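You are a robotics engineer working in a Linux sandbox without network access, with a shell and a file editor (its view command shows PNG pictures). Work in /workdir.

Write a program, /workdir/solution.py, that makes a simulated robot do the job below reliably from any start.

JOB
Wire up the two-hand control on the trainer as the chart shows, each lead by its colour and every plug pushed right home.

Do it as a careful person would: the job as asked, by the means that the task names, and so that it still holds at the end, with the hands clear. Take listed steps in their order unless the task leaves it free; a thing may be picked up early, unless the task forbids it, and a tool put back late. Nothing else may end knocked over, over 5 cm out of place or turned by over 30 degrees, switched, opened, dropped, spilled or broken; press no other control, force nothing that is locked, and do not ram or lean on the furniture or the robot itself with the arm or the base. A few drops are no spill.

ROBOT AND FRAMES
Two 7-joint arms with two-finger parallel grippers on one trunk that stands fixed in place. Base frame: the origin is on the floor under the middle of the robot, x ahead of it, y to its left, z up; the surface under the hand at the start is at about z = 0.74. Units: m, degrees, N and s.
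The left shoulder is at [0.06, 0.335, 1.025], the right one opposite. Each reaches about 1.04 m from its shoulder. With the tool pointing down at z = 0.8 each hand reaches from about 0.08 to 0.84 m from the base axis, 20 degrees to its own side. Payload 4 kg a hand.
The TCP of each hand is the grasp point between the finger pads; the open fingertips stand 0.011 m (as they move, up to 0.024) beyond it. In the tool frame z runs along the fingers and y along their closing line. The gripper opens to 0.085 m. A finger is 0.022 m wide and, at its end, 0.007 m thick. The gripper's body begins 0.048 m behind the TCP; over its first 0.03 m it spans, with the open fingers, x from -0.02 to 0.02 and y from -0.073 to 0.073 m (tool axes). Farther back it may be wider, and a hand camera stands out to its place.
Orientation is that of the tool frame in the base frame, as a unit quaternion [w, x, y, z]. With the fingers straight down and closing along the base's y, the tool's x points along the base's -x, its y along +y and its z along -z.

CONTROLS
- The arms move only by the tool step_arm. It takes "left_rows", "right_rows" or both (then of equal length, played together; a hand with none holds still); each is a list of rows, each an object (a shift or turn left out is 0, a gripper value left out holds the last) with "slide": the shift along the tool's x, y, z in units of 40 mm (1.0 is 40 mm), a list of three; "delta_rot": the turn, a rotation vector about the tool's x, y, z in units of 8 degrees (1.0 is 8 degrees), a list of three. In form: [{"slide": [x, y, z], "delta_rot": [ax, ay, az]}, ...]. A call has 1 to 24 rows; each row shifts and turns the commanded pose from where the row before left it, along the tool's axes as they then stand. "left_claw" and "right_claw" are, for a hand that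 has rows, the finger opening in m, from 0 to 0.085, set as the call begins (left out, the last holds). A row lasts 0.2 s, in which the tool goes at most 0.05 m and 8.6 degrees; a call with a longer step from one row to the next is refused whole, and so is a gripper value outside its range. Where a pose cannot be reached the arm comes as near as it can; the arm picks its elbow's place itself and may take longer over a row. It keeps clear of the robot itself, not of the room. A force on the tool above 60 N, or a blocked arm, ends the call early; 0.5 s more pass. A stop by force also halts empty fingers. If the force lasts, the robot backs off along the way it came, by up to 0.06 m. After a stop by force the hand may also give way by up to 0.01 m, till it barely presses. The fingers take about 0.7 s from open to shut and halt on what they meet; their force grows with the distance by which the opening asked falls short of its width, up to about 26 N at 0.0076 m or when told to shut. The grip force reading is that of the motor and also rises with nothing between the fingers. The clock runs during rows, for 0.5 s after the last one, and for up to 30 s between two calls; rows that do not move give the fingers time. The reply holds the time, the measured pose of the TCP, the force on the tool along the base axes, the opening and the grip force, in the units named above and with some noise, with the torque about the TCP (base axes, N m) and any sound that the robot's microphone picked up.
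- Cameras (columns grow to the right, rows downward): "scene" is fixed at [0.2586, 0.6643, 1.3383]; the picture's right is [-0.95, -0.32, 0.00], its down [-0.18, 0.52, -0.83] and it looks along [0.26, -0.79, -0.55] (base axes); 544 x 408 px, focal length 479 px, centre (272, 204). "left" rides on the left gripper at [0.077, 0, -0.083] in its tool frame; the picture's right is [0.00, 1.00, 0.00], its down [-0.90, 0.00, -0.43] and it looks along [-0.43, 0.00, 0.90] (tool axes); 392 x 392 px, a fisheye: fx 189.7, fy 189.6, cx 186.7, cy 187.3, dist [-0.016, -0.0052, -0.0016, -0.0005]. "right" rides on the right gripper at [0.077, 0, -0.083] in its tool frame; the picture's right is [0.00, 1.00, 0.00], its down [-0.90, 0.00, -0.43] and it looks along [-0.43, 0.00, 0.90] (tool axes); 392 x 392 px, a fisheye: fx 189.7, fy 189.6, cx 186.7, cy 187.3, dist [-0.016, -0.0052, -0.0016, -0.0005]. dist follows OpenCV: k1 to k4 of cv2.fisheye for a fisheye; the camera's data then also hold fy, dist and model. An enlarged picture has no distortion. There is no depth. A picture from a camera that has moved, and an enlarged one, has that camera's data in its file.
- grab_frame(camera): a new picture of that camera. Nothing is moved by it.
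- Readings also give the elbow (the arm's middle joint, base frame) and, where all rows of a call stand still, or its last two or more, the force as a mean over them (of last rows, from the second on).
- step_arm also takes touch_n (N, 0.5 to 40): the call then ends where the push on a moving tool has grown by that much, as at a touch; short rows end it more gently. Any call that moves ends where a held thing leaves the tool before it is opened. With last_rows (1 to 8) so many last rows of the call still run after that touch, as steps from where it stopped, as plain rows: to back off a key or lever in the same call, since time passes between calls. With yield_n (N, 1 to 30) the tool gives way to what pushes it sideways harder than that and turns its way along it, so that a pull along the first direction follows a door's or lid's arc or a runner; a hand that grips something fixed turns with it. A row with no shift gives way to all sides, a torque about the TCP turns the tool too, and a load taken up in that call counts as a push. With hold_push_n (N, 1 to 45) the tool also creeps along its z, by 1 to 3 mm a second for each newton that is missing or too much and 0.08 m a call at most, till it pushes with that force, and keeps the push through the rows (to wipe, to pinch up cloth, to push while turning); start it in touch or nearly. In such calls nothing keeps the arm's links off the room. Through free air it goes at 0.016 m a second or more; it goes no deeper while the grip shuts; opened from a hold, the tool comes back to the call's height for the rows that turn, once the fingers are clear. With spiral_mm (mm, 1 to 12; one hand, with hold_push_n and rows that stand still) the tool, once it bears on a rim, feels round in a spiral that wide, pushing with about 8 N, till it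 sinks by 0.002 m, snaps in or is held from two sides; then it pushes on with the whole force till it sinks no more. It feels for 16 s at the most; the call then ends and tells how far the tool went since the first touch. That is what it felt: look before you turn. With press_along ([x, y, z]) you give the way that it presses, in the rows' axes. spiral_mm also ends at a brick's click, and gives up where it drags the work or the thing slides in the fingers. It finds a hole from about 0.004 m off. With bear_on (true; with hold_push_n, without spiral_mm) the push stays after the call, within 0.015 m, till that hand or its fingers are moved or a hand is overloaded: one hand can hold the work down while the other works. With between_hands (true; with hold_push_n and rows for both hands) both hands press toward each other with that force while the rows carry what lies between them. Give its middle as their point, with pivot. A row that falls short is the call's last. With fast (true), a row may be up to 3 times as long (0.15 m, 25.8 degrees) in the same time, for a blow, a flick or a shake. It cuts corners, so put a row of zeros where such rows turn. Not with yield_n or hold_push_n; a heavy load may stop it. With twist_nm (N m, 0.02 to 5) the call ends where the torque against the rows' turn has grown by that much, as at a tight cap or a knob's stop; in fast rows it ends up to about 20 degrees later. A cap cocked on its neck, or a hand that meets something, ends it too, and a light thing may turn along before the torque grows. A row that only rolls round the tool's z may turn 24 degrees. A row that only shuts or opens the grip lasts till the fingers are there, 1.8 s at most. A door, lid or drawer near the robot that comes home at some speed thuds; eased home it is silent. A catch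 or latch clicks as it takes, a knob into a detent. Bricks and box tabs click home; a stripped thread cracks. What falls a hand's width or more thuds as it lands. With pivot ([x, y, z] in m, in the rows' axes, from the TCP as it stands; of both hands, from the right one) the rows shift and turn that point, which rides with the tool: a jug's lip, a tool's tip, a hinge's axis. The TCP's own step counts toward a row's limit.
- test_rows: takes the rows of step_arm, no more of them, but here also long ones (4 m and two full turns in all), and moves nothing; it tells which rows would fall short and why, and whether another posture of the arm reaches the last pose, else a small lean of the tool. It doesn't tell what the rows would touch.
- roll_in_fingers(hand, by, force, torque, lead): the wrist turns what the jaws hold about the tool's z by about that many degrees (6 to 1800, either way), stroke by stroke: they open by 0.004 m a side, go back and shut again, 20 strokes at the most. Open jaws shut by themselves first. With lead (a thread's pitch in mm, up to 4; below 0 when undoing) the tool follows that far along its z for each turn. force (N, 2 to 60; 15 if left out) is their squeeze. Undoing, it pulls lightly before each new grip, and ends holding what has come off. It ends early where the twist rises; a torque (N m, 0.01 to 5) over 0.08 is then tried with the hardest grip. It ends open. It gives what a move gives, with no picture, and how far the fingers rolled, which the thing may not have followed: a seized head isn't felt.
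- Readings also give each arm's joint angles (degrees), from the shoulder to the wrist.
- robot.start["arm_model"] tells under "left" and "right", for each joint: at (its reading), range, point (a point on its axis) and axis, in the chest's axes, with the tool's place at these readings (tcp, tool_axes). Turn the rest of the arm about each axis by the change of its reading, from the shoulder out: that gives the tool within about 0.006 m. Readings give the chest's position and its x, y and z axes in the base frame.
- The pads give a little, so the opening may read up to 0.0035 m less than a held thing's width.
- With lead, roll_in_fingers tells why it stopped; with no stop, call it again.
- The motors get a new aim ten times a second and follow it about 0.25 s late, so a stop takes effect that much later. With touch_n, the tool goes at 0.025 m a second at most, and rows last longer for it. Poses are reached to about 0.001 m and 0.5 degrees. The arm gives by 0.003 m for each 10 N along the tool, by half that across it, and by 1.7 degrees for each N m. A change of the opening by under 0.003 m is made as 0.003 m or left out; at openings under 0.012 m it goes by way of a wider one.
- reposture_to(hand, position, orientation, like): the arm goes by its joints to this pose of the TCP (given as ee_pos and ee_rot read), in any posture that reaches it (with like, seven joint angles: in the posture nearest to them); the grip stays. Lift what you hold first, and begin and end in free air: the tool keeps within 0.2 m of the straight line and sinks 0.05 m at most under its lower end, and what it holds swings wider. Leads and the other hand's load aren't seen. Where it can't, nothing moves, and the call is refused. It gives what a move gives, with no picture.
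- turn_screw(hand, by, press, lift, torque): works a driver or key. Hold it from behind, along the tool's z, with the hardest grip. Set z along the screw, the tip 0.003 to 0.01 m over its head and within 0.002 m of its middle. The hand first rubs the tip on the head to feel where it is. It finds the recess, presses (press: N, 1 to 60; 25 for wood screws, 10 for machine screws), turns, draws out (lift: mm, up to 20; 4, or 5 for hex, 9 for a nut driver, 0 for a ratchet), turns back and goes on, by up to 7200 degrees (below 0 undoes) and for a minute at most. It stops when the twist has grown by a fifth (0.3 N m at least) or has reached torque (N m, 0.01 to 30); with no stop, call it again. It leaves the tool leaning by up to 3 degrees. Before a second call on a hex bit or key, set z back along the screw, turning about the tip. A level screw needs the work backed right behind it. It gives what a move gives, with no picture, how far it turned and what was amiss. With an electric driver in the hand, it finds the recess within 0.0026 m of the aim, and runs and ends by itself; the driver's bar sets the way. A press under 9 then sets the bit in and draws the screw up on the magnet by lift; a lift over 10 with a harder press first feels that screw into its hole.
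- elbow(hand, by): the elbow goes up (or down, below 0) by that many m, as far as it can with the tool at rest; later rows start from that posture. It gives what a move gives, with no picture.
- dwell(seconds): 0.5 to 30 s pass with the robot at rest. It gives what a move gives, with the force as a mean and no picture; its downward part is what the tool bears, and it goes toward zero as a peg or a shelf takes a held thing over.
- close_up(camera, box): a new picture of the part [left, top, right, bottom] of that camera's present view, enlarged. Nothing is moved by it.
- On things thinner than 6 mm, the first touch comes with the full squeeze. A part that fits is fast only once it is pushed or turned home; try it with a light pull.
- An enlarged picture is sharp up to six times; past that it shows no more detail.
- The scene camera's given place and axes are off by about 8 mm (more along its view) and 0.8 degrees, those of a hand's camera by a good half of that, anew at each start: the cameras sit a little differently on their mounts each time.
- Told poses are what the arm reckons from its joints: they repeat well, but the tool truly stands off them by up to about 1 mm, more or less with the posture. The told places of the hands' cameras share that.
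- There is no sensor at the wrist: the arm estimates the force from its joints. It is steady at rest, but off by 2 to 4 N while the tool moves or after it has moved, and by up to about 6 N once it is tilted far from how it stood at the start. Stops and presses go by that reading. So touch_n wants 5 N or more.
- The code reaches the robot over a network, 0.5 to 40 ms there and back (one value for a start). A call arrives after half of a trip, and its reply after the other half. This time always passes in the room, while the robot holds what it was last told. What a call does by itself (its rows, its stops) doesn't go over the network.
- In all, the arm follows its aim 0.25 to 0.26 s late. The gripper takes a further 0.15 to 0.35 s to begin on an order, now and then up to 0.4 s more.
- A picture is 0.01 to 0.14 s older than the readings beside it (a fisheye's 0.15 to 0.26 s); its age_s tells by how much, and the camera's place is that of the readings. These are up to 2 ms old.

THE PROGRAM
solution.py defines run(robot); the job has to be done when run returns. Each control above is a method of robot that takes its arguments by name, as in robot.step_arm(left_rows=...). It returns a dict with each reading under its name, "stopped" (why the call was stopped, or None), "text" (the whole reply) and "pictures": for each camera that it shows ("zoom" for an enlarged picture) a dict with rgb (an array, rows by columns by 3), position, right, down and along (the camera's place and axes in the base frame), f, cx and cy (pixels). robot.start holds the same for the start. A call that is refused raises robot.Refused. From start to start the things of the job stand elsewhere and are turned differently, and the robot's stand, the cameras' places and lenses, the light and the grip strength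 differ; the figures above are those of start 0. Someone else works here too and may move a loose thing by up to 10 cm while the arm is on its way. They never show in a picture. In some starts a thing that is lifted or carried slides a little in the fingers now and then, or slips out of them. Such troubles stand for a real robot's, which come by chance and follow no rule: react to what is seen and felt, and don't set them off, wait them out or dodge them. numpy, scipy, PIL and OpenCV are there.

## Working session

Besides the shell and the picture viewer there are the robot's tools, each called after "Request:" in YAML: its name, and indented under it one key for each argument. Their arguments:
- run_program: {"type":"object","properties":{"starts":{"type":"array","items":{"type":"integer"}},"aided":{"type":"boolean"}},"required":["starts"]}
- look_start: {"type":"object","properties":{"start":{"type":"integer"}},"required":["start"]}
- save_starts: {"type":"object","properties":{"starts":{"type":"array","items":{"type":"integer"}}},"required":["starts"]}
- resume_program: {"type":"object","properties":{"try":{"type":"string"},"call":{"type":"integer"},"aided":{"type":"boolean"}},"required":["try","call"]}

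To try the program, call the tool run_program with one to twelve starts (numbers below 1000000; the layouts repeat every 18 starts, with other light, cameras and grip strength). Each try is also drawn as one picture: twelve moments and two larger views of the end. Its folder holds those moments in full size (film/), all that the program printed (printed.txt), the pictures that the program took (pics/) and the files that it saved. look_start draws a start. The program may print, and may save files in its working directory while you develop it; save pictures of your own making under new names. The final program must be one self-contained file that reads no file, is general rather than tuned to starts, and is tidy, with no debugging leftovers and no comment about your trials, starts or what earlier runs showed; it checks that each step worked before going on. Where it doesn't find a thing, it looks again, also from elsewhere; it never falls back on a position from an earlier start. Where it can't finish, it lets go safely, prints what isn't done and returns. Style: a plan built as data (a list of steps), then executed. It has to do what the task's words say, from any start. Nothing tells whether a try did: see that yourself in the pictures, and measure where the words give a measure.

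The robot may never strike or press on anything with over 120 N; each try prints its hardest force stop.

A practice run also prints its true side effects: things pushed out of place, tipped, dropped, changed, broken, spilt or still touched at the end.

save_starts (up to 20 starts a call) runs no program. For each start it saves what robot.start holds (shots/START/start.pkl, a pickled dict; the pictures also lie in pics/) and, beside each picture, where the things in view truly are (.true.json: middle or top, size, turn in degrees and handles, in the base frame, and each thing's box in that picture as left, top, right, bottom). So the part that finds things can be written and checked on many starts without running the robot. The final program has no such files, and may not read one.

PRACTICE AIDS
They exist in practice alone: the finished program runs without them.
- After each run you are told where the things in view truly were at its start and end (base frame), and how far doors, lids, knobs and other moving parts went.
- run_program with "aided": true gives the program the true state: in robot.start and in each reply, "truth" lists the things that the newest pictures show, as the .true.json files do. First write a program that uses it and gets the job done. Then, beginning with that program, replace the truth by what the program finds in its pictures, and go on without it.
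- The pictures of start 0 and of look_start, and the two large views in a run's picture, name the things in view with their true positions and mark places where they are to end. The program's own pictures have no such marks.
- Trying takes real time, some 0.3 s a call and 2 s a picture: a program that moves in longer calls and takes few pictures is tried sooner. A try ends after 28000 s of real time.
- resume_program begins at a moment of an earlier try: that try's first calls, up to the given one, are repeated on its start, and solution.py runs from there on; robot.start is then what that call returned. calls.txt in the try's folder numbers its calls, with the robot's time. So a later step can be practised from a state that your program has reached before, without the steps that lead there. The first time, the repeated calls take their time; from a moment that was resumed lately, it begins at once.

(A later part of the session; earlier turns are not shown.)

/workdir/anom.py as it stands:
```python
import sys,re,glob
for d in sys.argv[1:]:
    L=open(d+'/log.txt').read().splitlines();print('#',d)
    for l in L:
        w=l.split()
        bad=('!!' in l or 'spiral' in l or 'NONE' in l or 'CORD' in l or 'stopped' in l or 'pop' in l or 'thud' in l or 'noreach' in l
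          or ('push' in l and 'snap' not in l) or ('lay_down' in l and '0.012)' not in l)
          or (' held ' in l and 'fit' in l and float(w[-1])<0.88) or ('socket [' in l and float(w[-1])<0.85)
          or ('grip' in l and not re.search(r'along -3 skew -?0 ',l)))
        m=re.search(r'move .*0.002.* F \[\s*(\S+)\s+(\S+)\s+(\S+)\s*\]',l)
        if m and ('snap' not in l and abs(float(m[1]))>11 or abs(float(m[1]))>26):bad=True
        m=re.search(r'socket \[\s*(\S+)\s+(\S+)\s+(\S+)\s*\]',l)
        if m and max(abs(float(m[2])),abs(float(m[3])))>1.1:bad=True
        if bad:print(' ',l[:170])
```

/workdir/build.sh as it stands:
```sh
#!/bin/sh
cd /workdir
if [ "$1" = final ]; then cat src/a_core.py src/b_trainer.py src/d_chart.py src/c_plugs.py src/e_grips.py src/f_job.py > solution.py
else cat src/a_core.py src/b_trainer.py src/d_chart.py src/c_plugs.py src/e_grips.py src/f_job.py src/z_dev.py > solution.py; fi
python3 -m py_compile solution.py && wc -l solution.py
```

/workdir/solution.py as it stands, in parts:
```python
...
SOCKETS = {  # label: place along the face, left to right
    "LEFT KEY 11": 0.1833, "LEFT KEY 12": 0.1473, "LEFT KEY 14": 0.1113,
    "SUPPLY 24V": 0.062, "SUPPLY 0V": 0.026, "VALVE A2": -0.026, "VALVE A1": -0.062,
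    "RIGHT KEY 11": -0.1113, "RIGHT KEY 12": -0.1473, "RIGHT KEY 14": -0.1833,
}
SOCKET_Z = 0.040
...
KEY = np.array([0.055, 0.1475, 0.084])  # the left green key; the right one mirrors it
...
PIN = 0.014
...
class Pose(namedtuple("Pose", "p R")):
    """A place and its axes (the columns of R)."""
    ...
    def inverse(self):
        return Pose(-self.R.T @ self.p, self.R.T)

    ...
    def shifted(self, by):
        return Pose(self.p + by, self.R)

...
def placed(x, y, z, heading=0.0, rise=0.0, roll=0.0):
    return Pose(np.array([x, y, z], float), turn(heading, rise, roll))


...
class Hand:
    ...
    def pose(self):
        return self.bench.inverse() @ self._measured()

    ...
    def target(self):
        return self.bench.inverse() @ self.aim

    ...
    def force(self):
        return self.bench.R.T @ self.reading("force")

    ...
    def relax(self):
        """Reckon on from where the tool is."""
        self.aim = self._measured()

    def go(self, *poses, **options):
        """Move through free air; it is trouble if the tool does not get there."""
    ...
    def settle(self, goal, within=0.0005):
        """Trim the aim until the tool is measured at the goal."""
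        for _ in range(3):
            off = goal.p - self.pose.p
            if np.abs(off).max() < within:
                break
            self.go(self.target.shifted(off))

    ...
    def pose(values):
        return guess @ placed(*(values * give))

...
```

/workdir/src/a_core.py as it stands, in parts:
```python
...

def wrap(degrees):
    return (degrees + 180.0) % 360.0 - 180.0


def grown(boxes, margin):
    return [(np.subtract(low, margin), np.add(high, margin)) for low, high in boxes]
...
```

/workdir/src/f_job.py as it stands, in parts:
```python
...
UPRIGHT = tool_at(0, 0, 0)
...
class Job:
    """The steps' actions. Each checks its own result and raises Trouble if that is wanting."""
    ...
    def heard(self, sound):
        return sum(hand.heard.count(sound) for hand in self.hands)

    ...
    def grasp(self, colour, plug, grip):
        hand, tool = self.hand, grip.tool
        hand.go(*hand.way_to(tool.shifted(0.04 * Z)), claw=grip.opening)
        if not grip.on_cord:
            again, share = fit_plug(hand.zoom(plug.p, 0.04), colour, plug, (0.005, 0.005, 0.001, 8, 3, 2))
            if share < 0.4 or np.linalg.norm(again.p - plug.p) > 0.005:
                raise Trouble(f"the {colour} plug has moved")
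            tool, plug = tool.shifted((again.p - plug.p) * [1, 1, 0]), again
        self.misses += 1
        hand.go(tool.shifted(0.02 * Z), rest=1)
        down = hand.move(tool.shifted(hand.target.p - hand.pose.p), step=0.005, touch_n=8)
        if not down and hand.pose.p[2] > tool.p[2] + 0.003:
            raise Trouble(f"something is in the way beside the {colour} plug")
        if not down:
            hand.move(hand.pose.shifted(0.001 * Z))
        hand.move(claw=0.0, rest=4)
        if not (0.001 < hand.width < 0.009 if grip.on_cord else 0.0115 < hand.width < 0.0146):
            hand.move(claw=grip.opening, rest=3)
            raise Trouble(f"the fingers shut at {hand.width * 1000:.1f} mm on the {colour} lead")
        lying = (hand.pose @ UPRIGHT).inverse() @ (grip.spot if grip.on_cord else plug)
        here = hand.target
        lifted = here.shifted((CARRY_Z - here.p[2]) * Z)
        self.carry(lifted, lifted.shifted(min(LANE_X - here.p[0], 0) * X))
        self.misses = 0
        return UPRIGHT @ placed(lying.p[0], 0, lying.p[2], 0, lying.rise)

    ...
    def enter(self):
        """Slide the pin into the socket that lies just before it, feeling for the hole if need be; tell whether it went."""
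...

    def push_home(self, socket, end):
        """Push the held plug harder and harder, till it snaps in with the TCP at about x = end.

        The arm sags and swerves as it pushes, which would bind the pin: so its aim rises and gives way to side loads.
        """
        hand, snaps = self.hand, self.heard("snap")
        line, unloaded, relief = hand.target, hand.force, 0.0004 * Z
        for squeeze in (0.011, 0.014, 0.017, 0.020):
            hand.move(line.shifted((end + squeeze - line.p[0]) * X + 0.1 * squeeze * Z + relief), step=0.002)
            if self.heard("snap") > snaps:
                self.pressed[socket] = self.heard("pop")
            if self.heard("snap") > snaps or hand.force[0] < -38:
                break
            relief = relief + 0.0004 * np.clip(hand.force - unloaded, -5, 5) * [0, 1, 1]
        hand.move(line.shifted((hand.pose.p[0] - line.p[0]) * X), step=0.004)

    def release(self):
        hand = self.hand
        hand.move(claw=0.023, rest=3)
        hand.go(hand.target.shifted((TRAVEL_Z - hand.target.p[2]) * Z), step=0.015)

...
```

```bash
cd /workdir && python3 anom.py runs/023_* | cut -c1-150
```

```text
# runs/023_start100
  [214] grip right (-34.2,-240.2,5.8 h-31.6 r1.7) along -6 skew 10 lean -2 roll -0 w 33 z 25.7 
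  [280]   socket [0.  0.2 1.6] 1.00
# runs/023_start101
  [337] grip left (-21.7,249.1,6.3 h18.7 r0.8) along -6 skew -10 lean -1 roll -0 w 33 z 25.7 
# runs/023_start102
  [208] grip right (32.9,-257.0,6.2 h-28.1 r-0.6) along -3 skew -10 lean -15 roll 1 w 33 z 31.6 
  [225] lay_down (-0.09, np.float64(-0.2575851751580184))
# runs/023_start103
  [411]   move left {'step': 0.002} (-20.4,60.8,59.2 h0.0 r-3.9) F [-28.6   2.9   5.3] w 0.0127  
# runs/023_start104
  [76]   move left {'step': 0.002} (-20.0,112.1,60.5 h-0.1 r-2.8) F [-21.1  -1.3   4.9] w 0.0129  
  [168]   socket [-0.   0.2  0.1] 0.78
  [241] grip right (27.5,-261.3,6.4 h-29.5 r-0.9) along -3 skew -10 lean -14 roll 1 w 33 z 28.3 
  [258] lay_down (-0.09, np.float64(-0.2609548316718575))
  [297]   socket [-0.   0.4  0.5] 0.80
  [336]   socket [-0.   0.2  0.6] 0.79
  [345]   move right {'step': 0.002} (-20.1,-181.2,60.2 h0.9 r-2.5) F [-18.9   0.1   0.1] w 0.0129  
  [379]   fit v68 black held (2.5,-1.4,-20.0 h0.0 r1.6) 0.85
  [392]   move right {'step': 0.002} (-20.2,-109.3,60.6 h0.7 r-3.2) F [-20.1  -0.8   1.5] w 0.0129  
  [394]   move right {'step': 0.002} (-19.8,-109.3,60.7 h0.8 r-3.4) F [-23.4  -1.1   0.6] w 0.0129  
  [395]   move right {'step': 0.002} (-19.2,-109.3,60.6 h0.9 r-3.8) F [-26.8   0.5   1.1] w 0.0129  
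# runs/023_start105
  [298]   move right {'step': 0.002} (-20.5,-183.5,60.3 h0.5 r-2.9) F [-23.7  -3.6   2.9] w 0.0132  
  [299]   move right {'step': 0.002} (-20.1,-183.6,60.5 h0.7 r-3.3) F [-28.2  -3.1   1.8] w 0.0128  
  [300]   move right {'step': 0.002} (-19.8,-183.6,60.5 h0.9 r-3.8) F [-34.4  -3.8   1.6] w 0.0128  
  [302]   move right {'step': 0.002} (-19.2,-183.8,60.5 h0.9 r-4.1) F [-37.9  -2.4   1.5] w 0.0128  
  [304] push  end (-16.2,-183.5,59.1 h0.1 r-1.3) ff 37.5
  [319]   move right {'step': 0.002} (-16.3,-183.2,59.0 h0.2 r-0.9) F [-13.9  -3.6   3.3] w 0.0132  
  [321]   move right {'step': 0.002} (-16.2,-183.3,59.1 h0.4 r-1.1) F [-19.3  -2.9   2.7] w 0.0132  
  [322]   move right {'step': 0.002} (-16.1,-183.4,59.3 h0.4 r-1.6) F [-24.   -2.1   2.2] w 0.0128  
  [323]   move right {'step': 0.002} (-15.9,-183.4,59.4 h0.5 r-2.1) F [-28.8  -2.9   1.9] w 0.0128  
  [325] push  end (-16.7,-183.3,58.4 h-0.1 r-0.1) ff 36.9
# runs/023_start106
  [292]   socket [-0.   0.4  1.4] 0.95
# runs/023_start107
# runs/023_start108
  [184]   socket [-0.   0.4  0.9] 0.76
  [233]   socket [0.  0.5 1.3] 0.83
  [285]   socket [0.  0.2 1.5] 1.00
  [328]   socket [0.  0.1 1.3] 0.79
  [380]   socket [0.  0.3 0.1] 0.79
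```

View /workdir/runs/023_start101/film.png

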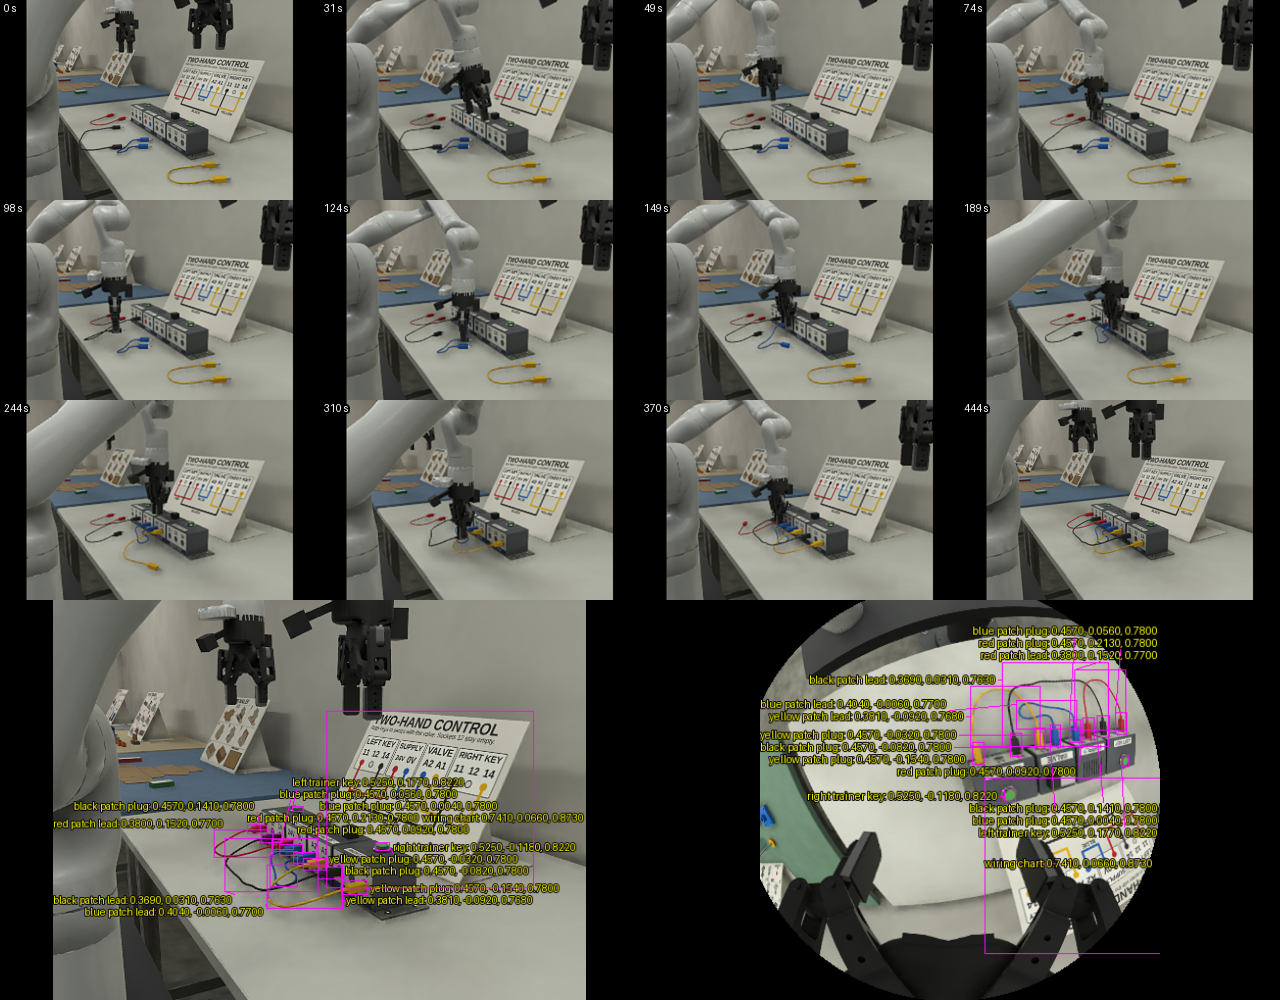

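```bash
cd /workdir && awk -F'[][]' '$2>=275 && $2<=335' runs/023_start105/log.txt | cut -c1-150; echo; awk -F'[][]' '($2>=60 && $2<=86)||($2>=376 && $2<=404)' runs/023_start104/log.txt | cut -c1-150;echo; awk -F'[][]' '$2>=395 && $2<=420' runs/023_start103/log.txt | cut -c1-150
```

```text
[282] held (3.1,0.0,-20.2 h0.0 r1.3) 0.0132
[285]   fit v55 yellow held (3.6,-0.1,-20.0 h-0.3 r1.4) 1.00
[289]   fit v56 yellow held (3.8,0.5,-20.1 h-0.3 r1.5) 1.00
[289]   socket [-0.   0.9  0.5] 1.00
[293] start (-34.9,-183.3,60.9 h0.3 r-1.4)
[295]   move right {'step': 0.002} (-26.3,-183.4,59.8 h0.3 r-1.7) F [-6.7 -1.9  0.2] w 0.0132  
[298]   move right {'step': 0.002} (-20.5,-183.5,60.3 h0.5 r-2.9) F [-23.7  -3.6   2.9] w 0.0132  
[299]   move right {'step': 0.002} (-20.1,-183.6,60.5 h0.7 r-3.3) F [-28.2  -3.1   1.8] w 0.0128  
[300]   move right {'step': 0.002} (-19.8,-183.6,60.5 h0.9 r-3.8) F [-34.4  -3.8   1.6] w 0.0128  
[302]   move right {'step': 0.002} (-19.2,-183.8,60.5 h0.9 r-4.1) F [-37.9  -2.4   1.5] w 0.0128  
[304]   move right {'step': 0.004} (-16.2,-183.5,59.1 h0.1 r-1.3) F [ 6.1 -0.7 -3.9] w 0.0128  ['heard: snap']
[304] push  end (-16.2,-183.5,59.1 h0.1 r-1.3) ff 37.5
[309]   fit v57 yellow  (-13.8,-183.3,39.8 h-0.2 r-0.4) 1.00
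[319]   move right {'step': 0.002} (-16.3,-183.2,59.0 h0.2 r-0.9) F [-13.9  -3.6   3.3] w 0.0132  
[321]   move right {'step': 0.002} (-16.2,-183.3,59.1 h0.4 r-1.1) F [-19.3  -2.9   2.7] w 0.0132  
[322]   move right {'step': 0.002} (-16.1,-183.4,59.3 h0.4 r-1.6) F [-24.   -2.1   2.2] w 0.0128  
[323]   move right {'step': 0.002} (-15.9,-183.4,59.4 h0.5 r-2.1) F [-28.8  -2.9   1.9] w 0.0128  
[325] push  end (-16.7,-183.3,58.4 h-0.1 r-0.1) ff 36.9
[330]   fit v58 yellow  (-13.5,-183.3,39.8 h-0.3 r-0.4) 1.00
[330] == connect black RIGHT KEY 11
[332] search ('black', -1) ['(-103.3,70.4,6.5 h20.0 r0.0)', '(-240.3,89.4,6.5 h60.0 r0.0)', '(-152.3,47.4,6.5 h-150.0 r-0.0)']
[335]   fit v60 black  (-105.5,71.2,6.5 h20.4 r1.5) 1.00
[335]   fit v60 black  (-105.5,71.2,6.4 h20.4 r1.5) 1.00
[335] grip right (-105.5,71.2,6.4 h20.4 r1.5) along -3 skew 0 lean -2 roll 2 w 29 z 25.7 

[62] held (2.9,0.0,-20.0 h0.0 r1.8) 0.0132
[65]   fit v17 black held (2.8,0.3,-19.9 h-0.3 r1.7) 1.00
[69]   fit v18 black held (2.6,0.3,-19.9 h-0.3 r1.5) 1.00
[69]   socket [-0.1  0.8  0.2] 1.00
[72] start (-33.7,111.7,60.6 h0.5 r-1.7)
[74]   move left {'step': 0.002} (-26.0,111.7,60.2 h0.4 r-2.1) F [-6.5 -2.   1.6] w 0.0129  
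[76]   move left {'step': 0.002} (-20.0,112.1,60.5 h-0.1 r-2.8) F [-21.1  -1.3   4.9] w 0.0129  
[78]   move left {'step': 0.002} (-16.0,111.6,60.0 h0.0 r-2.8) F [-19.9  -1.5   2.3] w 0.0129  ['heard: snap']
[80] push snap end (-16.3,111.9,59.3 h0.4 r-1.3) ff 30.1
[84]   fit v19 black  (-15.1,112.3,40.0 h0.2 r-0.1) 0.97
[84] == aside
[86] search ('black', 1) ['(-43.3,-52.2,6.5 h10.0 r0.0)', '(-282.3,167.8,6.5 h100.0 r0.0)', '(-279.3,-17.2,6.5 h-70.0 r-0.0)']
[379]   fit v68 black held (2.5,-1.4,-20.0 h0.0 r1.6) 0.85
[384]   fit v69 black held (2.5,-1.5,-20.1 h-0.3 r1.7) 0.89
[384]   socket [-0.   0.3  0.7] 0.89
[388] start (-33.9,-109.6,61.3 h0.1 r-2.1)
[390]   move right {'step': 0.002} (-25.5,-109.1,60.5 h0.2 r-2.4) F [-4.9  0.6 -0.5] w 0.0129  
[392]   move right {'step': 0.002} (-20.2,-109.3,60.6 h0.7 r-3.2) F [-20.1  -0.8   1.5] w 0.0129  
[394]   move right {'step': 0.002} (-19.8,-109.3,60.7 h0.8 r-3.4) F [-23.4  -1.1   0.6] w 0.0129  
[395]   move right {'step': 0.002} (-19.2,-109.3,60.6 h0.9 r-3.8) F [-26.8   0.5   1.1] w 0.0129  
[396]   move right {'step': 0.002} (-12.8,-109.2,60.5 h0.7 r-3.3) F [-23.1  -0.6  -1.2] w 0.0129  ['heard: snap']
[398] push snap end (-13.5,-109.3,60.2 h0.3 r-1.8) ff 30.2
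[403]   fit v70 black  (-14.2,-110.9,39.6 h0.3 r-0.0) 0.96
[403] == connect red SUPPLY 24V

[401]   fit v69 red held (2.8,1.5,-19.0 h-0.1 r0.9) 1.00
[405]   fit v70 red held (2.2,1.5,-18.7 h-0.2 r2.1) 1.00
[405]   socket [-0.   0.5  0.4] 0.90
[406] start (-33.1,61.2,58.7 h0.3 r-1.8)
[408]   move left {'step': 0.002} (-26.0,60.9,58.6 h0.2 r-2.4) F [-10.2  -0.4   0.1] w 0.0127  
[411]   move left {'step': 0.002} (-20.4,60.8,59.2 h0.0 r-3.9) F [-28.6   2.9   5.3] w 0.0127  
[413]   move left {'step': 0.002} (-15.8,60.9,59.4 h-0.1 r-3.9) F [-23.7  -0.2   1.7] w 0.0127  ['heard: snap']
[414] push snap end (-16.4,61.0,58.6 h0.2 r-2.3) ff 27.4
[419]   fit v71 red  (-15.1,62.1,39.8 h-0.0 r-0.1) 1.00
[419] == connect red LEFT KEY 11
```

```bash
cd /workdir && grep -n " 29[1-5]\.[0-9] s" runs/023_start105/calls.txt; python3 - <<'EOF'
s=open('/workdir/src/f_job.py').read()
a=s.index("    def push_home(");b=s.index("    def release(")
s=s[:a]+'''    def push_home(self, socket, end):
        """Push the held plug harder and harder, till it snaps in with the TCP at about x = end.

        The arm sags and swerves as it pushes, which would bind the pin. So its aim rises, gives way to
        side loads and rocks the plug about the socket's mouth.
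        """
        hand, snaps = self.hand, self.heard("snap")
        home, mouth = hand.target.shifted((end - hand.target.p[0]) * X), placed(0, SOCKETS[socket], SOCKET_Z)
        unloaded, relief = hand.force, 0.0005 * Z
        for squeeze, rock in ((0.011, 1), (0.013, 4), (0.015, -1), (0.018, 5), (0.020, 1)):
            rocked = mouth @ placed(0, 0, 0, 0, rock) @ mouth.inverse() @ home
            hand.move(rocked.shifted(squeeze * (X + 0.1 * Z) + relief), step=0.002)
            if self.heard("snap") > snaps or hand.force[0] < -38:
                break
            relief = relief + 0.0004 * np.clip(hand.force - unloaded, -5, 5) * [0, 1, 1]
        hand.move(home.shifted((hand.pose.p[0] - end) * X), step=0.004)
        if self.heard("snap") > snaps:
            self.pressed[socket] = self.heard("pop")

'''+s[b:]
open('/workdir/src/f_job.py','w').write(s)
EOF
cat > src/z_exp.py <<'EOF'

import pickle
np.set_printoptions(precision=1,suppress=True,linewidth=200)
def _fmt(p): return f"({p.p[0]*1000:.1f},{p.p[1]*1000:.1f},{p.p[2]*1000:.1f} h{p.heading:.1f} r{p.rise:.1f})"
def run(robot):
    D=pickle.load(open('/workdir/runs/023_start105/views.pkl','rb'))
    st=pickle.load(open('/workdir/shots/105/start.pkl','rb'))
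    now=robot.dwell(seconds=0.5);robot.start=st
    job=Job(robot)
    for h in job.hands:
        d=[d for d in D if d['side']==h.side][-1];h.bench=Pose(*d['bench']);h.mount=d['mount'];h.reply=now;h.relax()
    hand=job.hand=job.hands[1];socket='RIGHT KEY 14';job.pressed[socket]=None
    mv=hand.move
    def move(*a,**k):
        r=mv(*a,**k)
        if k.get('step')==0.002:print('    ',_fmt(hand.pose@UPRIGHT),hand.force,'snap'*('snap' in hand.reply['text']),flush=True)
        return r
    hand.move=move
    s0=hand.pose;tip=placed(-0.003,SOCKETS[socket],SOCKET_Z);x0=s0.p[0]
    for pitch in (-1.4,0,1.5,-3,3,-1.4,0):
        start=tip@placed(0,0,0,0,pitch+1.4)@tip.inverse()@s0
        hand.go(start,step=0.005);hand.settle(start);print('pitch',pitch,_fmt(hand.pose@UPRIGHT))
        if job.enter():job.push_home(socket,start.p[0]+PIN+0.003)
        print('   end',_fmt(hand.pose@UPRIGHT))
        hand.move(start.shifted(-0.004*X),step=0.0021)
EOF
./build.sh final; cat src/z_exp.py >> solution.py
```

```text
223:223 291.7 s step_arm
224:224 292.8 s step_arm
225:225 294.9 s step_arm
1248 solution.py
```

Request:
save_starts:
  starts: [105]

```text
shots/105: start.pkl, pics/000_scene.true.json, pics/000_right.true.json, pics/000_left.true.json
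```

Request:
resume_program:
  try: "023_start105"
  call: 224

```text
start 105: the program ran to its end; ended at 380 s after 46 calls; force stops 0; side effects: wt yellow lead a is still touched; picture: runs/025_start105/film.png
truly, at the start (base frame, m): red patch lead middle [0.281, 0.239, 0.742]; red patch plug middle [0.352, 0.183, 0.746], turned -102.0 degrees; red patch plug middle [0.368, 0.262, 0.746], turned -102.0 degrees; black patch lead middle [0.329, 0.06, 0.743]; black patch plug middle [0.432, 0.15, 0.746], turned -96.0 degrees; black patch plug middle [0.413, -0.049, 0.746], turned -96.0 degrees; yellow patch lead middle [0.413, -0.297, 0.743]; yellow patch plug middle [0.503, -0.304, 0.746], turned -68.0 degrees; yellow patch plug middle [0.473, -0.23, 0.746], turned -68.0 degrees; blue patch lead middle [0.308, -0.139, 0.743]; blue patch plug middle [0.385, -0.174, 0.746], turned -93.0 degrees; blue patch plug middle [0.389, -0.114, 0.746], turned -93.0 degrees; right trainer key middle [0.575, -0.167, 0.822], slid to -0.0 (shut 0.0, open 0.004); left trainer key middle [0.575, 0.128, 0.822], slid to -0.0 (shut 0.0, open 0.004); wiring chart middle [0.768, -0.062, 0.873], turned -82.0 degrees
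truly, at the end (base frame, m): red patch lead middle [0.281, 0.239, 0.742]; red patch plug middle [0.352, 0.183, 0.746], turned -102.0 degrees; red patch plug middle [0.368, 0.262, 0.746], turned -102.0 degrees; black patch lead middle [0.368, 0.085, 0.752]; black patch plug middle [0.507, 0.092, 0.78], turned -90.0 degrees; black patch plug middle [0.416, 0.052, 0.746], turned -69.0 degrees; yellow patch lead middle [0.419, -0.137, 0.771]; yellow patch plug middle [0.484, -0.203, 0.781], turned -90.0 degrees; yellow patch plug middle [0.507, -0.082, 0.78], turned -90.0 degrees; blue patch lead middle [0.428, -0.019, 0.771]; blue patch plug middle [0.507, -0.046, 0.78], turned -90.0 degrees; blue patch plug middle [0.507, 0.006, 0.78], turned -90.0 degrees; right trainer key middle [0.575, -0.167, 0.822], slid to -0.0 (shut 0.0, open 0.004); wiring chart middle [0.768, -0.062, 0.873], turned -82.0 degrees; left trainer key middle [0.575, 0.128, 0.822], slid to -0.0 (shut 0.0, open 0.004)
truly, parts that move: right trainer key slides from 0 (shut) to 4 (open) mm: -0 at the start, -0 to -0 on the way, -0 at the end; left trainer key slides from 0 (shut) to 4 (open) mm: -0 at the start, -0 to -0 on the way, -0 at the end
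pitch -1.4 (-35.0,-183.3,60.9 h0.3 r-1.4)
     (-26.3,-183.5,60.1 h0.3 r-1.8) [-5.5 -2.9 -0.3] 
     (-16.1,-183.4,59.9 h0.2 r-1.6) [-16.7  -5.1  -0.6] snap
   end (-16.2,-183.4,59.9 h0.2 r-1.4)
pitch 0 (-35.1,-183.6,60.2 h0.3 r-0.2)
     (-26.6,-183.6,59.3 h0.3 r-0.5) [-6.  -2.3 -1.1] 
     (-16.6,-183.4,58.9 h0.2 r-0.1) [-17.   -2.2  -1.1] snap
   end (-16.6,-183.4,58.9 h0.2 r-0.0)
pitch 1.5 (-35.6,-183.1,59.1 h0.2 r1.3)
     (-27.1,-183.6,58.4 h0.1 r0.9) [-5.5 -2.3  0.4] 
     (-16.9,-183.4,58.5 h0.3 r1.0) [-11.8  -2.9  -0.1] snap
   end (-17.1,-183.4,58.4 h0.1 r1.3)
pitch -3 (-34.1,-183.3,61.6 h0.2 r-3.0)
     (-25.4,-183.4,61.0 h0.2 r-3.4) [-6.1 -2.8  0.3] 
     (-21.3,-183.3,60.9 h0.3 r-4.0) [-25.9  -4.9   2.7] 
     (-16.5,-183.4,59.3 h0.3 r-0.6) [-14.8  -0.4  -0.7] snap
   end (-16.1,-183.4,60.5 h0.1 r-2.9)
pitch 3 (-36.4,-182.8,58.4 h0.1 r2.5)
     (-27.1,-183.5,57.6 h0.0 r2.6) [-4.5 -3.   0.2] 
     (-17.3,-183.5,57.9 h0.3 r2.5) [-13.6  -2.8   2.4] snap
   end (-17.5,-183.5,57.7 h0.1 r2.9)
pitch -1.4 (-34.8,-183.7,60.6 h0.2 r-1.7)
     (-25.9,-183.5,60.2 h0.2 r-2.1) [-4.7 -0.5  0.6] 
     (-19.9,-183.6,60.1 h0.4 r-2.4) [-22.2  -4.4   3.9] 
     (-16.6,-183.5,58.6 h0.6 r0.8) [-14.7   0.   -1.8] snap
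   end (-16.2,-183.5,60.0 h0.3 r-1.6)
pitch 0 (-36.0,-183.6,60.2 h0.3 r-0.3)
     (-26.6,-183.6,59.4 h0.2 r-0.3) [-4.8 -3.5  1.7] 
     (-16.3,-183.4,59.3 h0.4 r-0.5) [-15.5  -3.7   2.6] snap
   end (-16.4,-183.4,59.1 h0.2 r-0.2)
```

```bash
cd /workdir && python3 - <<'EOF'
s=open('src/f_job.py').read()
a='''            tool, plug = tool.shifted((again.p - plug.p) * [1, 1, 0]), again
'''
b='''            tool = tool.shifted((again.p - plug.p) * [1, 1, 0])
            plug = placed(*again.p, again.heading) if abs(again.rise) < 4 else again  # so slight a tilt is lying flat
'''
assert a in s
s=s.replace(a,b)
open('src/f_job.py','w').write(s)
s=open('src/a_core.py').read()
a='''def wrap(degrees):
    return (degrees + 180.0) % 360.0 - 180.0


'''
assert a in s
open('src/a_core.py','w').write(s.replace(a,''))
s=open('dl.py').read()
open('dl.py','w').write(s+"\ndef wrap(d):return (d+180.)%360.-180.\n")
EOF
./build.sh
```

```text
1313 solution.py
```

Request:
run_program:
  starts: [109,110,111,112,113,114,115,116,117]

```text
start 109: the program ran to its end; ended at 460 s after 342 calls; force stops 0; side effects: none; picture: runs/026_start109/film.png
truly, at the start (base frame, m): red patch lead middle [0.272, 0.313, 0.743]; red patch plug middle [0.317, 0.236, 0.746], turned -123.0 degrees; red patch plug middle [0.361, 0.302, 0.746], turned -123.0 degrees; black patch lead middle [0.262, 0.042, 0.742]; black patch plug middle [0.392, 0.085, 0.746], turned -118.0 degrees; black patch plug middle [0.297, -0.091, 0.746], turned -118.0 degrees; yellow patch lead middle [0.397, -0.335, 0.743]; yellow patch plug middle [0.487, -0.336, 0.746], turned -64.0 degrees; yellow patch plug middle [0.453, -0.263, 0.746], turned -64.0 degrees; blue patch lead middle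 [0.309, -0.132, 0.743]; blue patch plug middle [0.39, -0.128, 0.746], turned -73.0 degrees; blue patch plug middle [0.372, -0.071, 0.746], turned -73.0 degrees; right trainer key middle [0.525, -0.167, 0.822], slid to -0.0 (shut 0.0, open 0.004); left trainer key middle [0.525, 0.128, 0.822], slid to -0.0 (shut 0.0, open 0.004); wiring chart middle [0.708, -0.016, 0.873], turned -104.0 degrees
truly, at the end (base frame, m): red patch lead middle [0.38, 0.102, 0.77]; red patch plug middle [0.457, 0.042, 0.78], turned -90.0 degrees; red patch plug middle [0.457, 0.164, 0.78], turned -90.0 degrees; black patch lead middle [0.369, -0.019, 0.762]; black patch plug middle [0.457, 0.092, 0.78], turned -90.0 degrees; black patch plug middle [0.457, -0.131, 0.78], turned -90.0 degrees; yellow patch lead middle [0.381, -0.142, 0.767]; yellow patch plug middle [0.457, -0.203, 0.78], turned -90.0 degrees; yellow patch plug middle [0.457, -0.082, 0.78], turned -90.0 degrees; blue patch lead middle [0.379, -0.029, 0.77]; blue patch plug middle [0.457, -0.046, 0.78], turned -90.0 degrees; blue patch plug middle [0.457, 0.006, 0.78], turned -90.0 degrees; right trainer key middle [0.525, -0.167, 0.822], slid to -0.0 (shut 0.0, open 0.004); left trainer key middle [0.525, 0.128, 0.822], slid to -0.0 (shut 0.0, open 0.004); wiring chart middle [0.708, -0.016, 0.873], turned -104.0 degrees
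truly, parts that move: right trainer key slides from 0 (shut) to 4 (open) mm: -0 at the start, -0 to -0 on the way, -0 at the end; left trainer key slides from 0 (shut) to 4 (open) mm: -0 at the start, -0 to -0 on the way, -0 at the end
seated 8 views 84 real 1236 s

start 110: the program ran to its end; ended at 472 s after 356 calls; force stops 0; side effects: none; picture: runs/026_start110/film.png
truly, at the start (base frame, m): red patch lead middle [0.471, 0.255, 0.743]; red patch plug middle [0.56, 0.243, 0.746], turned -71.0 degrees; red patch plug middle [0.535, 0.319, 0.746], turned -71.0 degrees; black patch lead middle [0.331, 0.074, 0.743]; black patch plug middle [0.429, 0.17, 0.746], turned -92.0 degrees; black patch plug middle [0.421, -0.03, 0.747], turned -93.0 degrees; yellow patch lead middle [0.325, -0.284, 0.743]; yellow patch plug middle [0.415, -0.272, 0.746], turned -56.0 degrees; yellow patch plug middle [0.37, -0.206, 0.746], turned -56.0 degrees; blue patch lead middle [0.41, -0.048, 0.743]; blue patch plug middle [0.482, -0.094, 0.746], turned -102.0 degrees; blue patch plug middle [0.494, -0.035, 0.746], turned -103.0 degrees; left trainer key middle [0.575, 0.128, 0.822], slid to -0.0 (shut 0.0, open 0.004); right trainer key middle [0.575, -0.167, 0.822], slid to -0.0 (shut 0.0, open 0.004); wiring chart middle [0.739, 0.113, 0.873], turned -100.0 degrees
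truly, at the end (base frame, m): red patch lead middle [0.43, 0.102, 0.769]; red patch plug middle [0.507, 0.042, 0.78], turned -90.0 degrees; red patch plug middle [0.507, 0.164, 0.78], turned -90.0 degrees; black patch lead middle [0.419, -0.019, 0.762]; black patch plug middle [0.507, 0.092, 0.78], turned -90.0 degrees; black patch plug middle [0.507, -0.131, 0.78], turned -90.0 degrees; yellow patch lead middle [0.431, -0.142, 0.767]; yellow patch plug middle [0.507, -0.203, 0.78], turned -90.0 degrees; yellow patch plug middle [0.507, -0.082, 0.78], turned -90.0 degrees; blue patch lead middle [0.428, -0.019, 0.77]; blue patch plug middle [0.507, -0.046, 0.78], turned -90.0 degrees; blue patch plug middle [0.507, 0.006, 0.78], turned -90.0 degrees; right trainer key middle [0.575, -0.167, 0.822], slid to -0.0 (shut 0.0, open 0.004); left trainer key middle [0.575, 0.128, 0.822], slid to -0.0 (shut 0.0, open 0.004); wiring chart middle [0.739, 0.113, 0.873], turned -100.0 degrees
truly, parts that move: left trainer key slides from 0 (shut) to 4 (open) mm: -0 at the start, -0 to -0 on the way, -0 at the end; right trainer key slides from 0 (shut) to 4 (open) mm: -0 at the start, -0 to -0 on the way, -0 at the end
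seated 8 views 88 real 1295 s

start 111: the program ran to its end; ended at 513 s after 376 calls; force stops 0; side effects: none; picture: runs/026_start111/film.png
truly, at the start (base frame, m): red patch lead middle [0.449, 0.237, 0.743]; red patch plug middle [0.533, 0.204, 0.746], turned -85.0 degrees; red patch plug middle [0.526, 0.283, 0.746], turned -85.0 degrees; black patch lead middle [0.421, 0.01, 0.742]; black patch plug middle [0.55, 0.057, 0.746], turned -117.0 degrees; black patch plug middle [0.46, -0.122, 0.746], turned -117.0 degrees; yellow patch lead middle [0.564, -0.424, 0.743]; yellow patch plug middle [0.654, -0.428, 0.746], turned -66.0 degrees; yellow patch plug middle [0.622, -0.355, 0.746], turned -66.0 degrees; blue patch lead middle [0.464, -0.167, 0.743]; blue patch plug middle [0.547, -0.183, 0.746], turned -82.0 degrees; blue patch plug middle [0.538, -0.124, 0.746], turned -82.0 degrees; left trainer key middle [0.675, 0.078, 0.822], slid to -0.0 (shut 0.0, open 0.004); right trainer key middle [0.675, -0.217, 0.822], slid to -0.0 (shut 0.0, open 0.004)
truly, at the end (base frame, m): red patch lead middle [0.53, 0.052, 0.769]; red patch plug middle [0.607, -0.008, 0.78], turned -90.0 degrees; red patch plug middle [0.607, 0.114, 0.779], turned -90.0 degrees; black patch lead middle [0.519, -0.069, 0.762]; black patch plug middle [0.607, 0.042, 0.78], turned -90.0 degrees; black patch plug middle [0.607, -0.181, 0.78], turned -90.0 degrees; yellow patch lead middle [0.531, -0.192, 0.767]; yellow patch plug middle [0.607, -0.253, 0.78], turned -90.0 degrees; yellow patch plug middle [0.607, -0.132, 0.78], turned -90.0 degrees; blue patch lead middle [0.528, -0.071, 0.77]; blue patch plug middle [0.607, -0.096, 0.78], turned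 -90.0 degrees; blue patch plug middle [0.607, -0.044, 0.78], turned -90.0 degrees; right trainer key middle [0.675, -0.217, 0.822], slid to -0.0 (shut 0.0, open 0.004); left trainer key middle [0.675, 0.078, 0.822], slid to -0.0 (shut 0.0, open 0.004)
truly, parts that move: left trainer key slides from 0 (shut) to 4 (open) mm: -0 at the start, -0 to -0 on the way, -0 at the end; right trainer key slides from 0 (shut) to 4 (open) mm: -0 at the start, -0 to -0 on the way, -0 at the end
seated 8 views 95 real 1366 s

start 112: the program ran to its end; ended at 509 s after 389 calls; force stops 0; side effects: none; picture: runs/026_start112/film.png
truly, at the start (base frame, m): red patch lead middle [0.251, 0.248, 0.743]; red patch plug middle [0.295, 0.169, 0.746], turned -124.0 degrees; red patch plug middle [0.34, 0.235, 0.746], turned -125.0 degrees; black patch lead middle [0.267, -0.013, 0.742]; black patch plug middle [0.316, 0.115, 0.746], turned -68.0 degrees; black patch plug middle [0.392, -0.07, 0.746], turned -68.0 degrees; yellow patch lead middle [0.311, -0.309, 0.743]; yellow patch plug middle [0.393, -0.346, 0.746], turned -88.0 degrees; yellow patch plug middle [0.391, -0.266, 0.746], turned -88.0 degrees; blue patch lead middle [0.282, -0.223, 0.743]; blue patch plug middle [0.366, -0.228, 0.746], turned -73.0 degrees; blue patch plug middle [0.348, -0.171, 0.746], turned -73.0 degrees; right trainer key middle [0.525, -0.217, 0.822], slid to -0.0 (shut 0.0, open 0.004); left trainer key middle [0.525, 0.078, 0.822], slid to -0.0 (shut 0.0, open 0.004); wiring chart middle [0.741, -0.087, 0.873], turned -71.0 degrees
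truly, at the end (base frame, m): red patch lead middle [0.38, 0.052, 0.77]; red patch plug middle [0.457, -0.008, 0.78], turned -90.0 degrees; red patch plug middle [0.457, 0.114, 0.78], turned -90.0 degrees; black patch lead middle [0.369, -0.069, 0.763]; black patch plug middle [0.457, 0.042, 0.78], turned -90.0 degrees; black patch plug middle [0.457, -0.181, 0.78], turned -90.0 degrees; yellow patch lead middle [0.381, -0.192, 0.768]; yellow patch plug middle [0.457, -0.253, 0.78], turned -90.0 degrees; yellow patch plug middle [0.457, -0.132, 0.78], turned -90.0 degrees; blue patch lead middle [0.378, -0.069, 0.77]; blue patch plug middle [0.457, -0.096, 0.78], turned -90.0 degrees; blue patch plug middle [0.457, -0.044, 0.78], turned -90.0 degrees; right trainer key middle [0.525, -0.217, 0.822], slid to -0.0 (shut 0.0, open 0.004); left trainer key middle [0.525, 0.078, 0.822], slid to -0.0 (shut 0.0, open 0.004); wiring chart middle [0.741, -0.087, 0.873], turned -71.0 degrees
truly, parts that move: right trainer key slides from 0 (shut) to 4 (open) mm: -0 at the start, -0 to -0 on the way, -0 at the end; left trainer key slides from 0 (shut) to 4 (open) mm: -0 at the start, -0 to -0 on the way, -0 at the end
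seated 8 views 98 real 1322 s

start 113: the program ran to its end; ended at 499 s after 375 calls; force stops 0; side effects: none; picture: runs/026_start113/film.png
truly, at the start (base frame, m): red patch lead middle [0.559, 0.292, 0.743]; red patch plug middle [0.646, 0.266, 0.746], turned -80.0 degrees; red patch plug middle [0.632, 0.345, 0.746], turned -80.0 degrees; black patch lead middle [0.448, 0.12, 0.743]; black patch plug middle [0.561, 0.198, 0.746], turned -102.0 degrees; black patch plug middle [0.52, 0.003, 0.746], turned -102.0 degrees; yellow patch lead middle [0.602, -0.29, 0.743]; yellow patch plug middle [0.674, -0.344, 0.746], turned -101.0 degrees; yellow patch plug middle [0.69, -0.266, 0.746], turned -101.0 degrees; blue patch lead middle [0.471, -0.147, 0.743]; blue patch plug middle [0.553, -0.126, 0.746], turned -55.0 degrees; blue patch plug middle [0.518, -0.077, 0.746], turned -55.0 degrees; left trainer key middle [0.675, 0.177, 0.822], slid to -0.0 (shut 0.0, open 0.004); right trainer key middle [0.675, -0.118, 0.822], slid to -0.0 (shut 0.0, open 0.004)
truly, at the end (base frame, m): red patch lead middle [0.53, 0.152, 0.769]; red patch plug middle [0.607, 0.092, 0.78], turned -90.0 degrees; red patch plug middle [0.607, 0.214, 0.78], turned -90.0 degrees; black patch lead middle [0.519, 0.031, 0.762]; black patch plug middle [0.607, 0.141, 0.78], turned -90.0 degrees; black patch plug middle [0.607, -0.081, 0.78], turned -90.0 degrees; yellow patch lead middle [0.531, -0.092, 0.767]; yellow patch plug middle [0.607, -0.153, 0.78], turned -90.0 degrees; yellow patch plug middle [0.607, -0.032, 0.78], turned -90.0 degrees; blue patch lead middle [0.528, 0.031, 0.77]; blue patch plug middle [0.607, 0.004, 0.78], turned -90.0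 degrees; blue patch plug middle [0.607, 0.056, 0.78], turned -90.0 degrees; left trainer key middle [0.675, 0.177, 0.822], slid to -0.0 (shut 0.0, open 0.004); right trainer key middle [0.675, -0.118, 0.822], slid to -0.0 (shut 0.0, open 0.004)
truly, parts that move: left trainer key slides from 0 (shut) to 4 (open) mm: -0 at the start, -0 to -0 on the way, -0 at the end; right trainer key slides from 0 (shut) to 4 (open) mm: -0 at the start, -0 to -0 on the way, -0 at the end
seated 8 views 91 real 1363 s

start 114: the program ran to its end; ended at 450 s after 342 calls; force stops 0; side effects: none; picture: runs/026_start114/film.png
truly, at the start (base frame, m): red patch lead middle [0.507, 0.391, 0.743]; red patch plug middle [0.565, 0.323, 0.746], turned -113.0 degrees; red patch plug middle [0.597, 0.396, 0.746], turned -113.0 degrees; black patch lead middle [0.473, 0.173, 0.743]; black patch plug middle [0.57, 0.271, 0.746], turned -91.0 degrees; black patch plug middle [0.566, 0.071, 0.746], turned -91.0 degrees; yellow patch lead middle [0.587, -0.316, 0.743]; yellow patch plug middle [0.677, -0.314, 0.746], turned -62.0 degrees; yellow patch plug middle [0.64, -0.243, 0.746], turned -62.0 degrees; blue patch lead middle [0.465, -0.111, 0.743]; blue patch plug middle [0.55, -0.113, 0.746], turned -71.0 degrees; blue patch plug middle [0.53, -0.057, 0.746], turned -71.0 degrees; right trainer key middle [0.675, -0.118, 0.822], slid to -0.0 (shut 0.0, open 0.004); left trainer key middle [0.675, 0.177, 0.822], slid to -0.0 (shut 0.0, open 0.004)
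truly, at the end (base frame, m): red patch lead middle [0.53, 0.152, 0.77]; red patch plug middle [0.607, 0.092, 0.78], turned -90.0 degrees; red patch plug middle [0.607, 0.213, 0.78], turned -90.0 degrees; black patch lead middle [0.519, 0.031, 0.762]; black patch plug middle [0.607, 0.141, 0.78], turned -90.0 degrees; black patch plug middle [0.607, -0.082, 0.78], turned -90.0 degrees; yellow patch lead middle [0.531, -0.092, 0.768]; yellow patch plug middle [0.607, -0.154, 0.78], turned -90.0 degrees; yellow patch plug middle [0.607, -0.032, 0.78], turned -90.0 degrees; blue patch lead middle [0.528, 0.031, 0.77]; blue patch plug middle [0.607, 0.004, 0.78], turned -90.0 degrees; blue patch plug middle [0.607, 0.056, 0.78], turned -90.0 degrees; left trainer key middle [0.675, 0.177, 0.822], slid to -0.0 (shut 0.0, open 0.004); right trainer key middle [0.675, -0.118, 0.822], slid to -0.0 (shut 0.0, open 0.004)
truly, parts that move: right trainer key slides from 0 (shut) to 4 (open) mm: -0 at the start, -0 to -0 on the way, -0 at the end; left trainer key slides from 0 (shut) to 4 (open) mm: -0 at the start, -0 to -0 on the way, -0 at the end
seated 8 views 84 real 1212 s

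start 115: the program ran to its end; ended at 487 s after 371 calls; force stops 0; side effects: none; picture: runs/026_start115/film.png
truly, at the start (base frame, m): red patch lead middle [0.473, 0.258, 0.743]; red patch plug middle [0.535, 0.192, 0.746], turned -110.0 degrees; red patch plug middle [0.562, 0.267, 0.746], turned -110.0 degrees; black patch lead middle [0.387, 0.031, 0.743]; black patch plug middle [0.489, 0.123, 0.746], turned -95.0 degrees; black patch plug middle [0.473, -0.076, 0.746], turned -95.0 degrees; yellow patch lead middle [0.388, -0.363, 0.743]; yellow patch plug middle [0.462, -0.415, 0.746], turned -99.0 degrees; yellow patch plug middle [0.475, -0.336, 0.746], turned -99.0 degrees; blue patch lead middle [0.416, -0.22, 0.743]; blue patch plug middle [0.478, -0.278, 0.746], turned -112.0 degrees; blue patch plug middle [0.501, -0.222, 0.746], turned -112.0 degrees; right trainer key middle [0.625, -0.217, 0.822], slid to -0.0 (shut 0.0, open 0.004); left trainer key middle [0.625, 0.078, 0.822], slid to -0.0 (shut 0.0, open 0.004)
truly, at the end (base frame, m): red patch lead middle [0.48, 0.052, 0.77]; red patch plug middle [0.557, -0.008, 0.78], turned -90.0 degrees; red patch plug middle [0.557, 0.114, 0.78], turned -90.0 degrees; black patch lead middle [0.469, -0.069, 0.763]; black patch plug middle [0.557, 0.042, 0.78], turned -90.0 degrees; black patch plug middle [0.557, -0.181, 0.78], turned -90.0 degrees; yellow patch lead middle [0.481, -0.192, 0.768]; yellow patch plug middle [0.557, -0.253, 0.78], turned -90.0 degrees; yellow patch plug middle [0.557, -0.132, 0.78], turned -90.0 degrees; blue patch lead middle [0.478, -0.069, 0.77]; blue patch plug middle [0.557, -0.095, 0.78], turned -91.0 degrees; blue patch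 plug middle [0.557, -0.044, 0.78], turned -90.0 degrees; right trainer key middle [0.625, -0.217, 0.822], slid to -0.0 (shut 0.0, open 0.004); left trainer key middle [0.625, 0.078, 0.822], slid to -0.0 (shut 0.0, open 0.004)
truly, parts that move: right trainer key slides from 0 (shut) to 4 (open) mm: -0 at the start, -0 to -0 on the way, -0 at the end; left trainer key slides from 0 (shut) to 4 (open) mm: -0 at the start, -0 to -0 on the way, -0 at the end
seated 8 views 93 real 1266 s

start 116: the program ran to its end; ended at 509 s after 371 calls; force stops 0; side effects: none; picture: runs/026_start116/film.png
truly, at the start (base frame, m): red patch lead middle [0.495, 0.216, 0.743]; red patch plug middle [0.582, 0.195, 0.746], turned -77.0 degrees; red patch plug middle [0.565, 0.273, 0.746], turned -77.0 degrees; black patch lead middle [0.412, 0.026, 0.743]; black patch plug middle [0.523, 0.108, 0.746], turned -100.0 degrees; black patch plug middle [0.488, -0.089, 0.746], turned -100.0 degrees; yellow patch lead middle [0.356, -0.239, 0.743]; yellow patch plug middle [0.437, -0.279, 0.746], turned -90.0 degrees; yellow patch plug middle [0.438, -0.199, 0.747], turned -90.0 degrees; blue patch lead middle [0.446, -0.23, 0.743]; blue patch plug middle [0.515, -0.286, 0.746], turned -93.0 degrees; blue patch plug middle [0.519, -0.226, 0.746], turned -93.0 degrees; right trainer key middle [0.625, -0.217, 0.822], slid to -0.0 (shut 0.0, open 0.004); left trainer key middle [0.625, 0.078, 0.822], slid to -0.0 (shut 0.0, open 0.004)
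truly, at the end (base frame, m): red patch lead middle [0.48, 0.052, 0.77]; red patch plug middle [0.557, -0.008, 0.78], turned -90.0 degrees; red patch plug middle [0.557, 0.114, 0.78], turned -90.0 degrees; black patch lead middle [0.469, -0.069, 0.763]; black patch plug middle [0.557, 0.042, 0.78], turned -90.0 degrees; black patch plug middle [0.557, -0.181, 0.78], turned -90.0 degrees; yellow patch lead middle [0.481, -0.192, 0.768]; yellow patch plug middle [0.557, -0.253, 0.78], turned -90.0 degrees; yellow patch plug middle [0.557, -0.132, 0.78], turned -90.0 degrees; blue patch lead middle [0.486, -0.05, 0.764]; blue patch plug middle [0.557, -0.096, 0.78], turned -90.0 degrees; blue patch plug middle [0.557, -0.044, 0.78], turned -90.0 degrees; right trainer key middle [0.625, -0.217, 0.822], slid to -0.0 (shut 0.0, open 0.004); left trainer key middle [0.625, 0.078, 0.822], slid to -0.0 (shut 0.0, open 0.004)
truly, parts that move: right trainer key slides from 0 (shut) to 4 (open) mm: -0 at the start, -0 to -0 on the way, -0 at the end; left trainer key slides from 0 (shut) to 4 (open) mm: -0 at the start, -0 to -0 on the way, -0 at the end
seated 8 views 90 real 1390 s

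start 117: the program ran to its end; ended at 501 s after 360 calls; force stops 0; side effects: none; picture: runs/026_start117/film.png
truly, at the start (base frame, m): red patch lead middle [0.382, 0.307, 0.743]; red patch plug middle [0.473, 0.311, 0.746], turned -61.0 degrees; red patch plug middle [0.434, 0.381, 0.746], turned -61.0 degrees; black patch lead middle [0.208, 0.071, 0.742]; black patch plug middle [0.32, 0.151, 0.746], turned -101.0 degrees; black patch plug middle [0.281, -0.046, 0.746], turned -101.0 degrees; yellow patch lead middle [0.34, -0.306, 0.743]; yellow patch plug middle [0.428, -0.321, 0.746], turned -73.0 degrees; yellow patch plug middle [0.406, -0.244, 0.746], turned -73.0 degrees; blue patch lead middle [0.297, -0.098, 0.743]; blue patch plug middle [0.381, -0.089, 0.746], turned -63.0 degrees; blue patch plug middle [0.355, -0.035, 0.746], turned -63.0 degrees; right trainer key middle [0.475, -0.118, 0.822], slid to -0.0 (shut 0.0, open 0.004); wiring chart middle [0.631, -0.021, 0.873], turned -93.0 degrees; left trainer key middle [0.475, 0.177, 0.822], slid to -0.0 (shut 0.0, open 0.004)
truly, at the end (base frame, m): red patch lead middle [0.33, 0.152, 0.77]; red patch plug middle [0.407, 0.092, 0.78], turned -90.0 degrees; red patch plug middle [0.407, 0.214, 0.78], turned -90.0 degrees; black patch lead middle [0.319, 0.031, 0.762]; black patch plug middle [0.407, 0.142, 0.78], turned -90.0 degrees; black patch plug middle [0.407, -0.081, 0.78], turned -90.0 degrees; yellow patch lead middle [0.331, -0.092, 0.768]; yellow patch plug middle [0.407, -0.154, 0.78], turned -90.0 degrees; yellow patch plug middle [0.407, -0.032, 0.78], turned -90.0 degrees; blue patch lead middle [0.328, 0.031, 0.77]; blue patch plug middle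 [0.407, 0.004, 0.78], turned -90.0 degrees; blue patch plug middle [0.407, 0.056, 0.78], turned -90.0 degrees; left trainer key middle [0.475, 0.177, 0.822], slid to -0.0 (shut 0.0, open 0.004); right trainer key middle [0.475, -0.118, 0.822], slid to -0.0 (shut 0.0, open 0.004); wiring chart middle [0.631, -0.021, 0.873], turned -93.0 degrees
truly, parts that move: right trainer key slides from 0 (shut) to 4 (open) mm: -0 at the start, -0 to -0 on the way, -0 at the end; left trainer key slides from 0 (shut) to 4 (open) mm: -0 at the start, -0 to -0 on the way, -0 at the end
seated 8 views 89 real 1311 s
```

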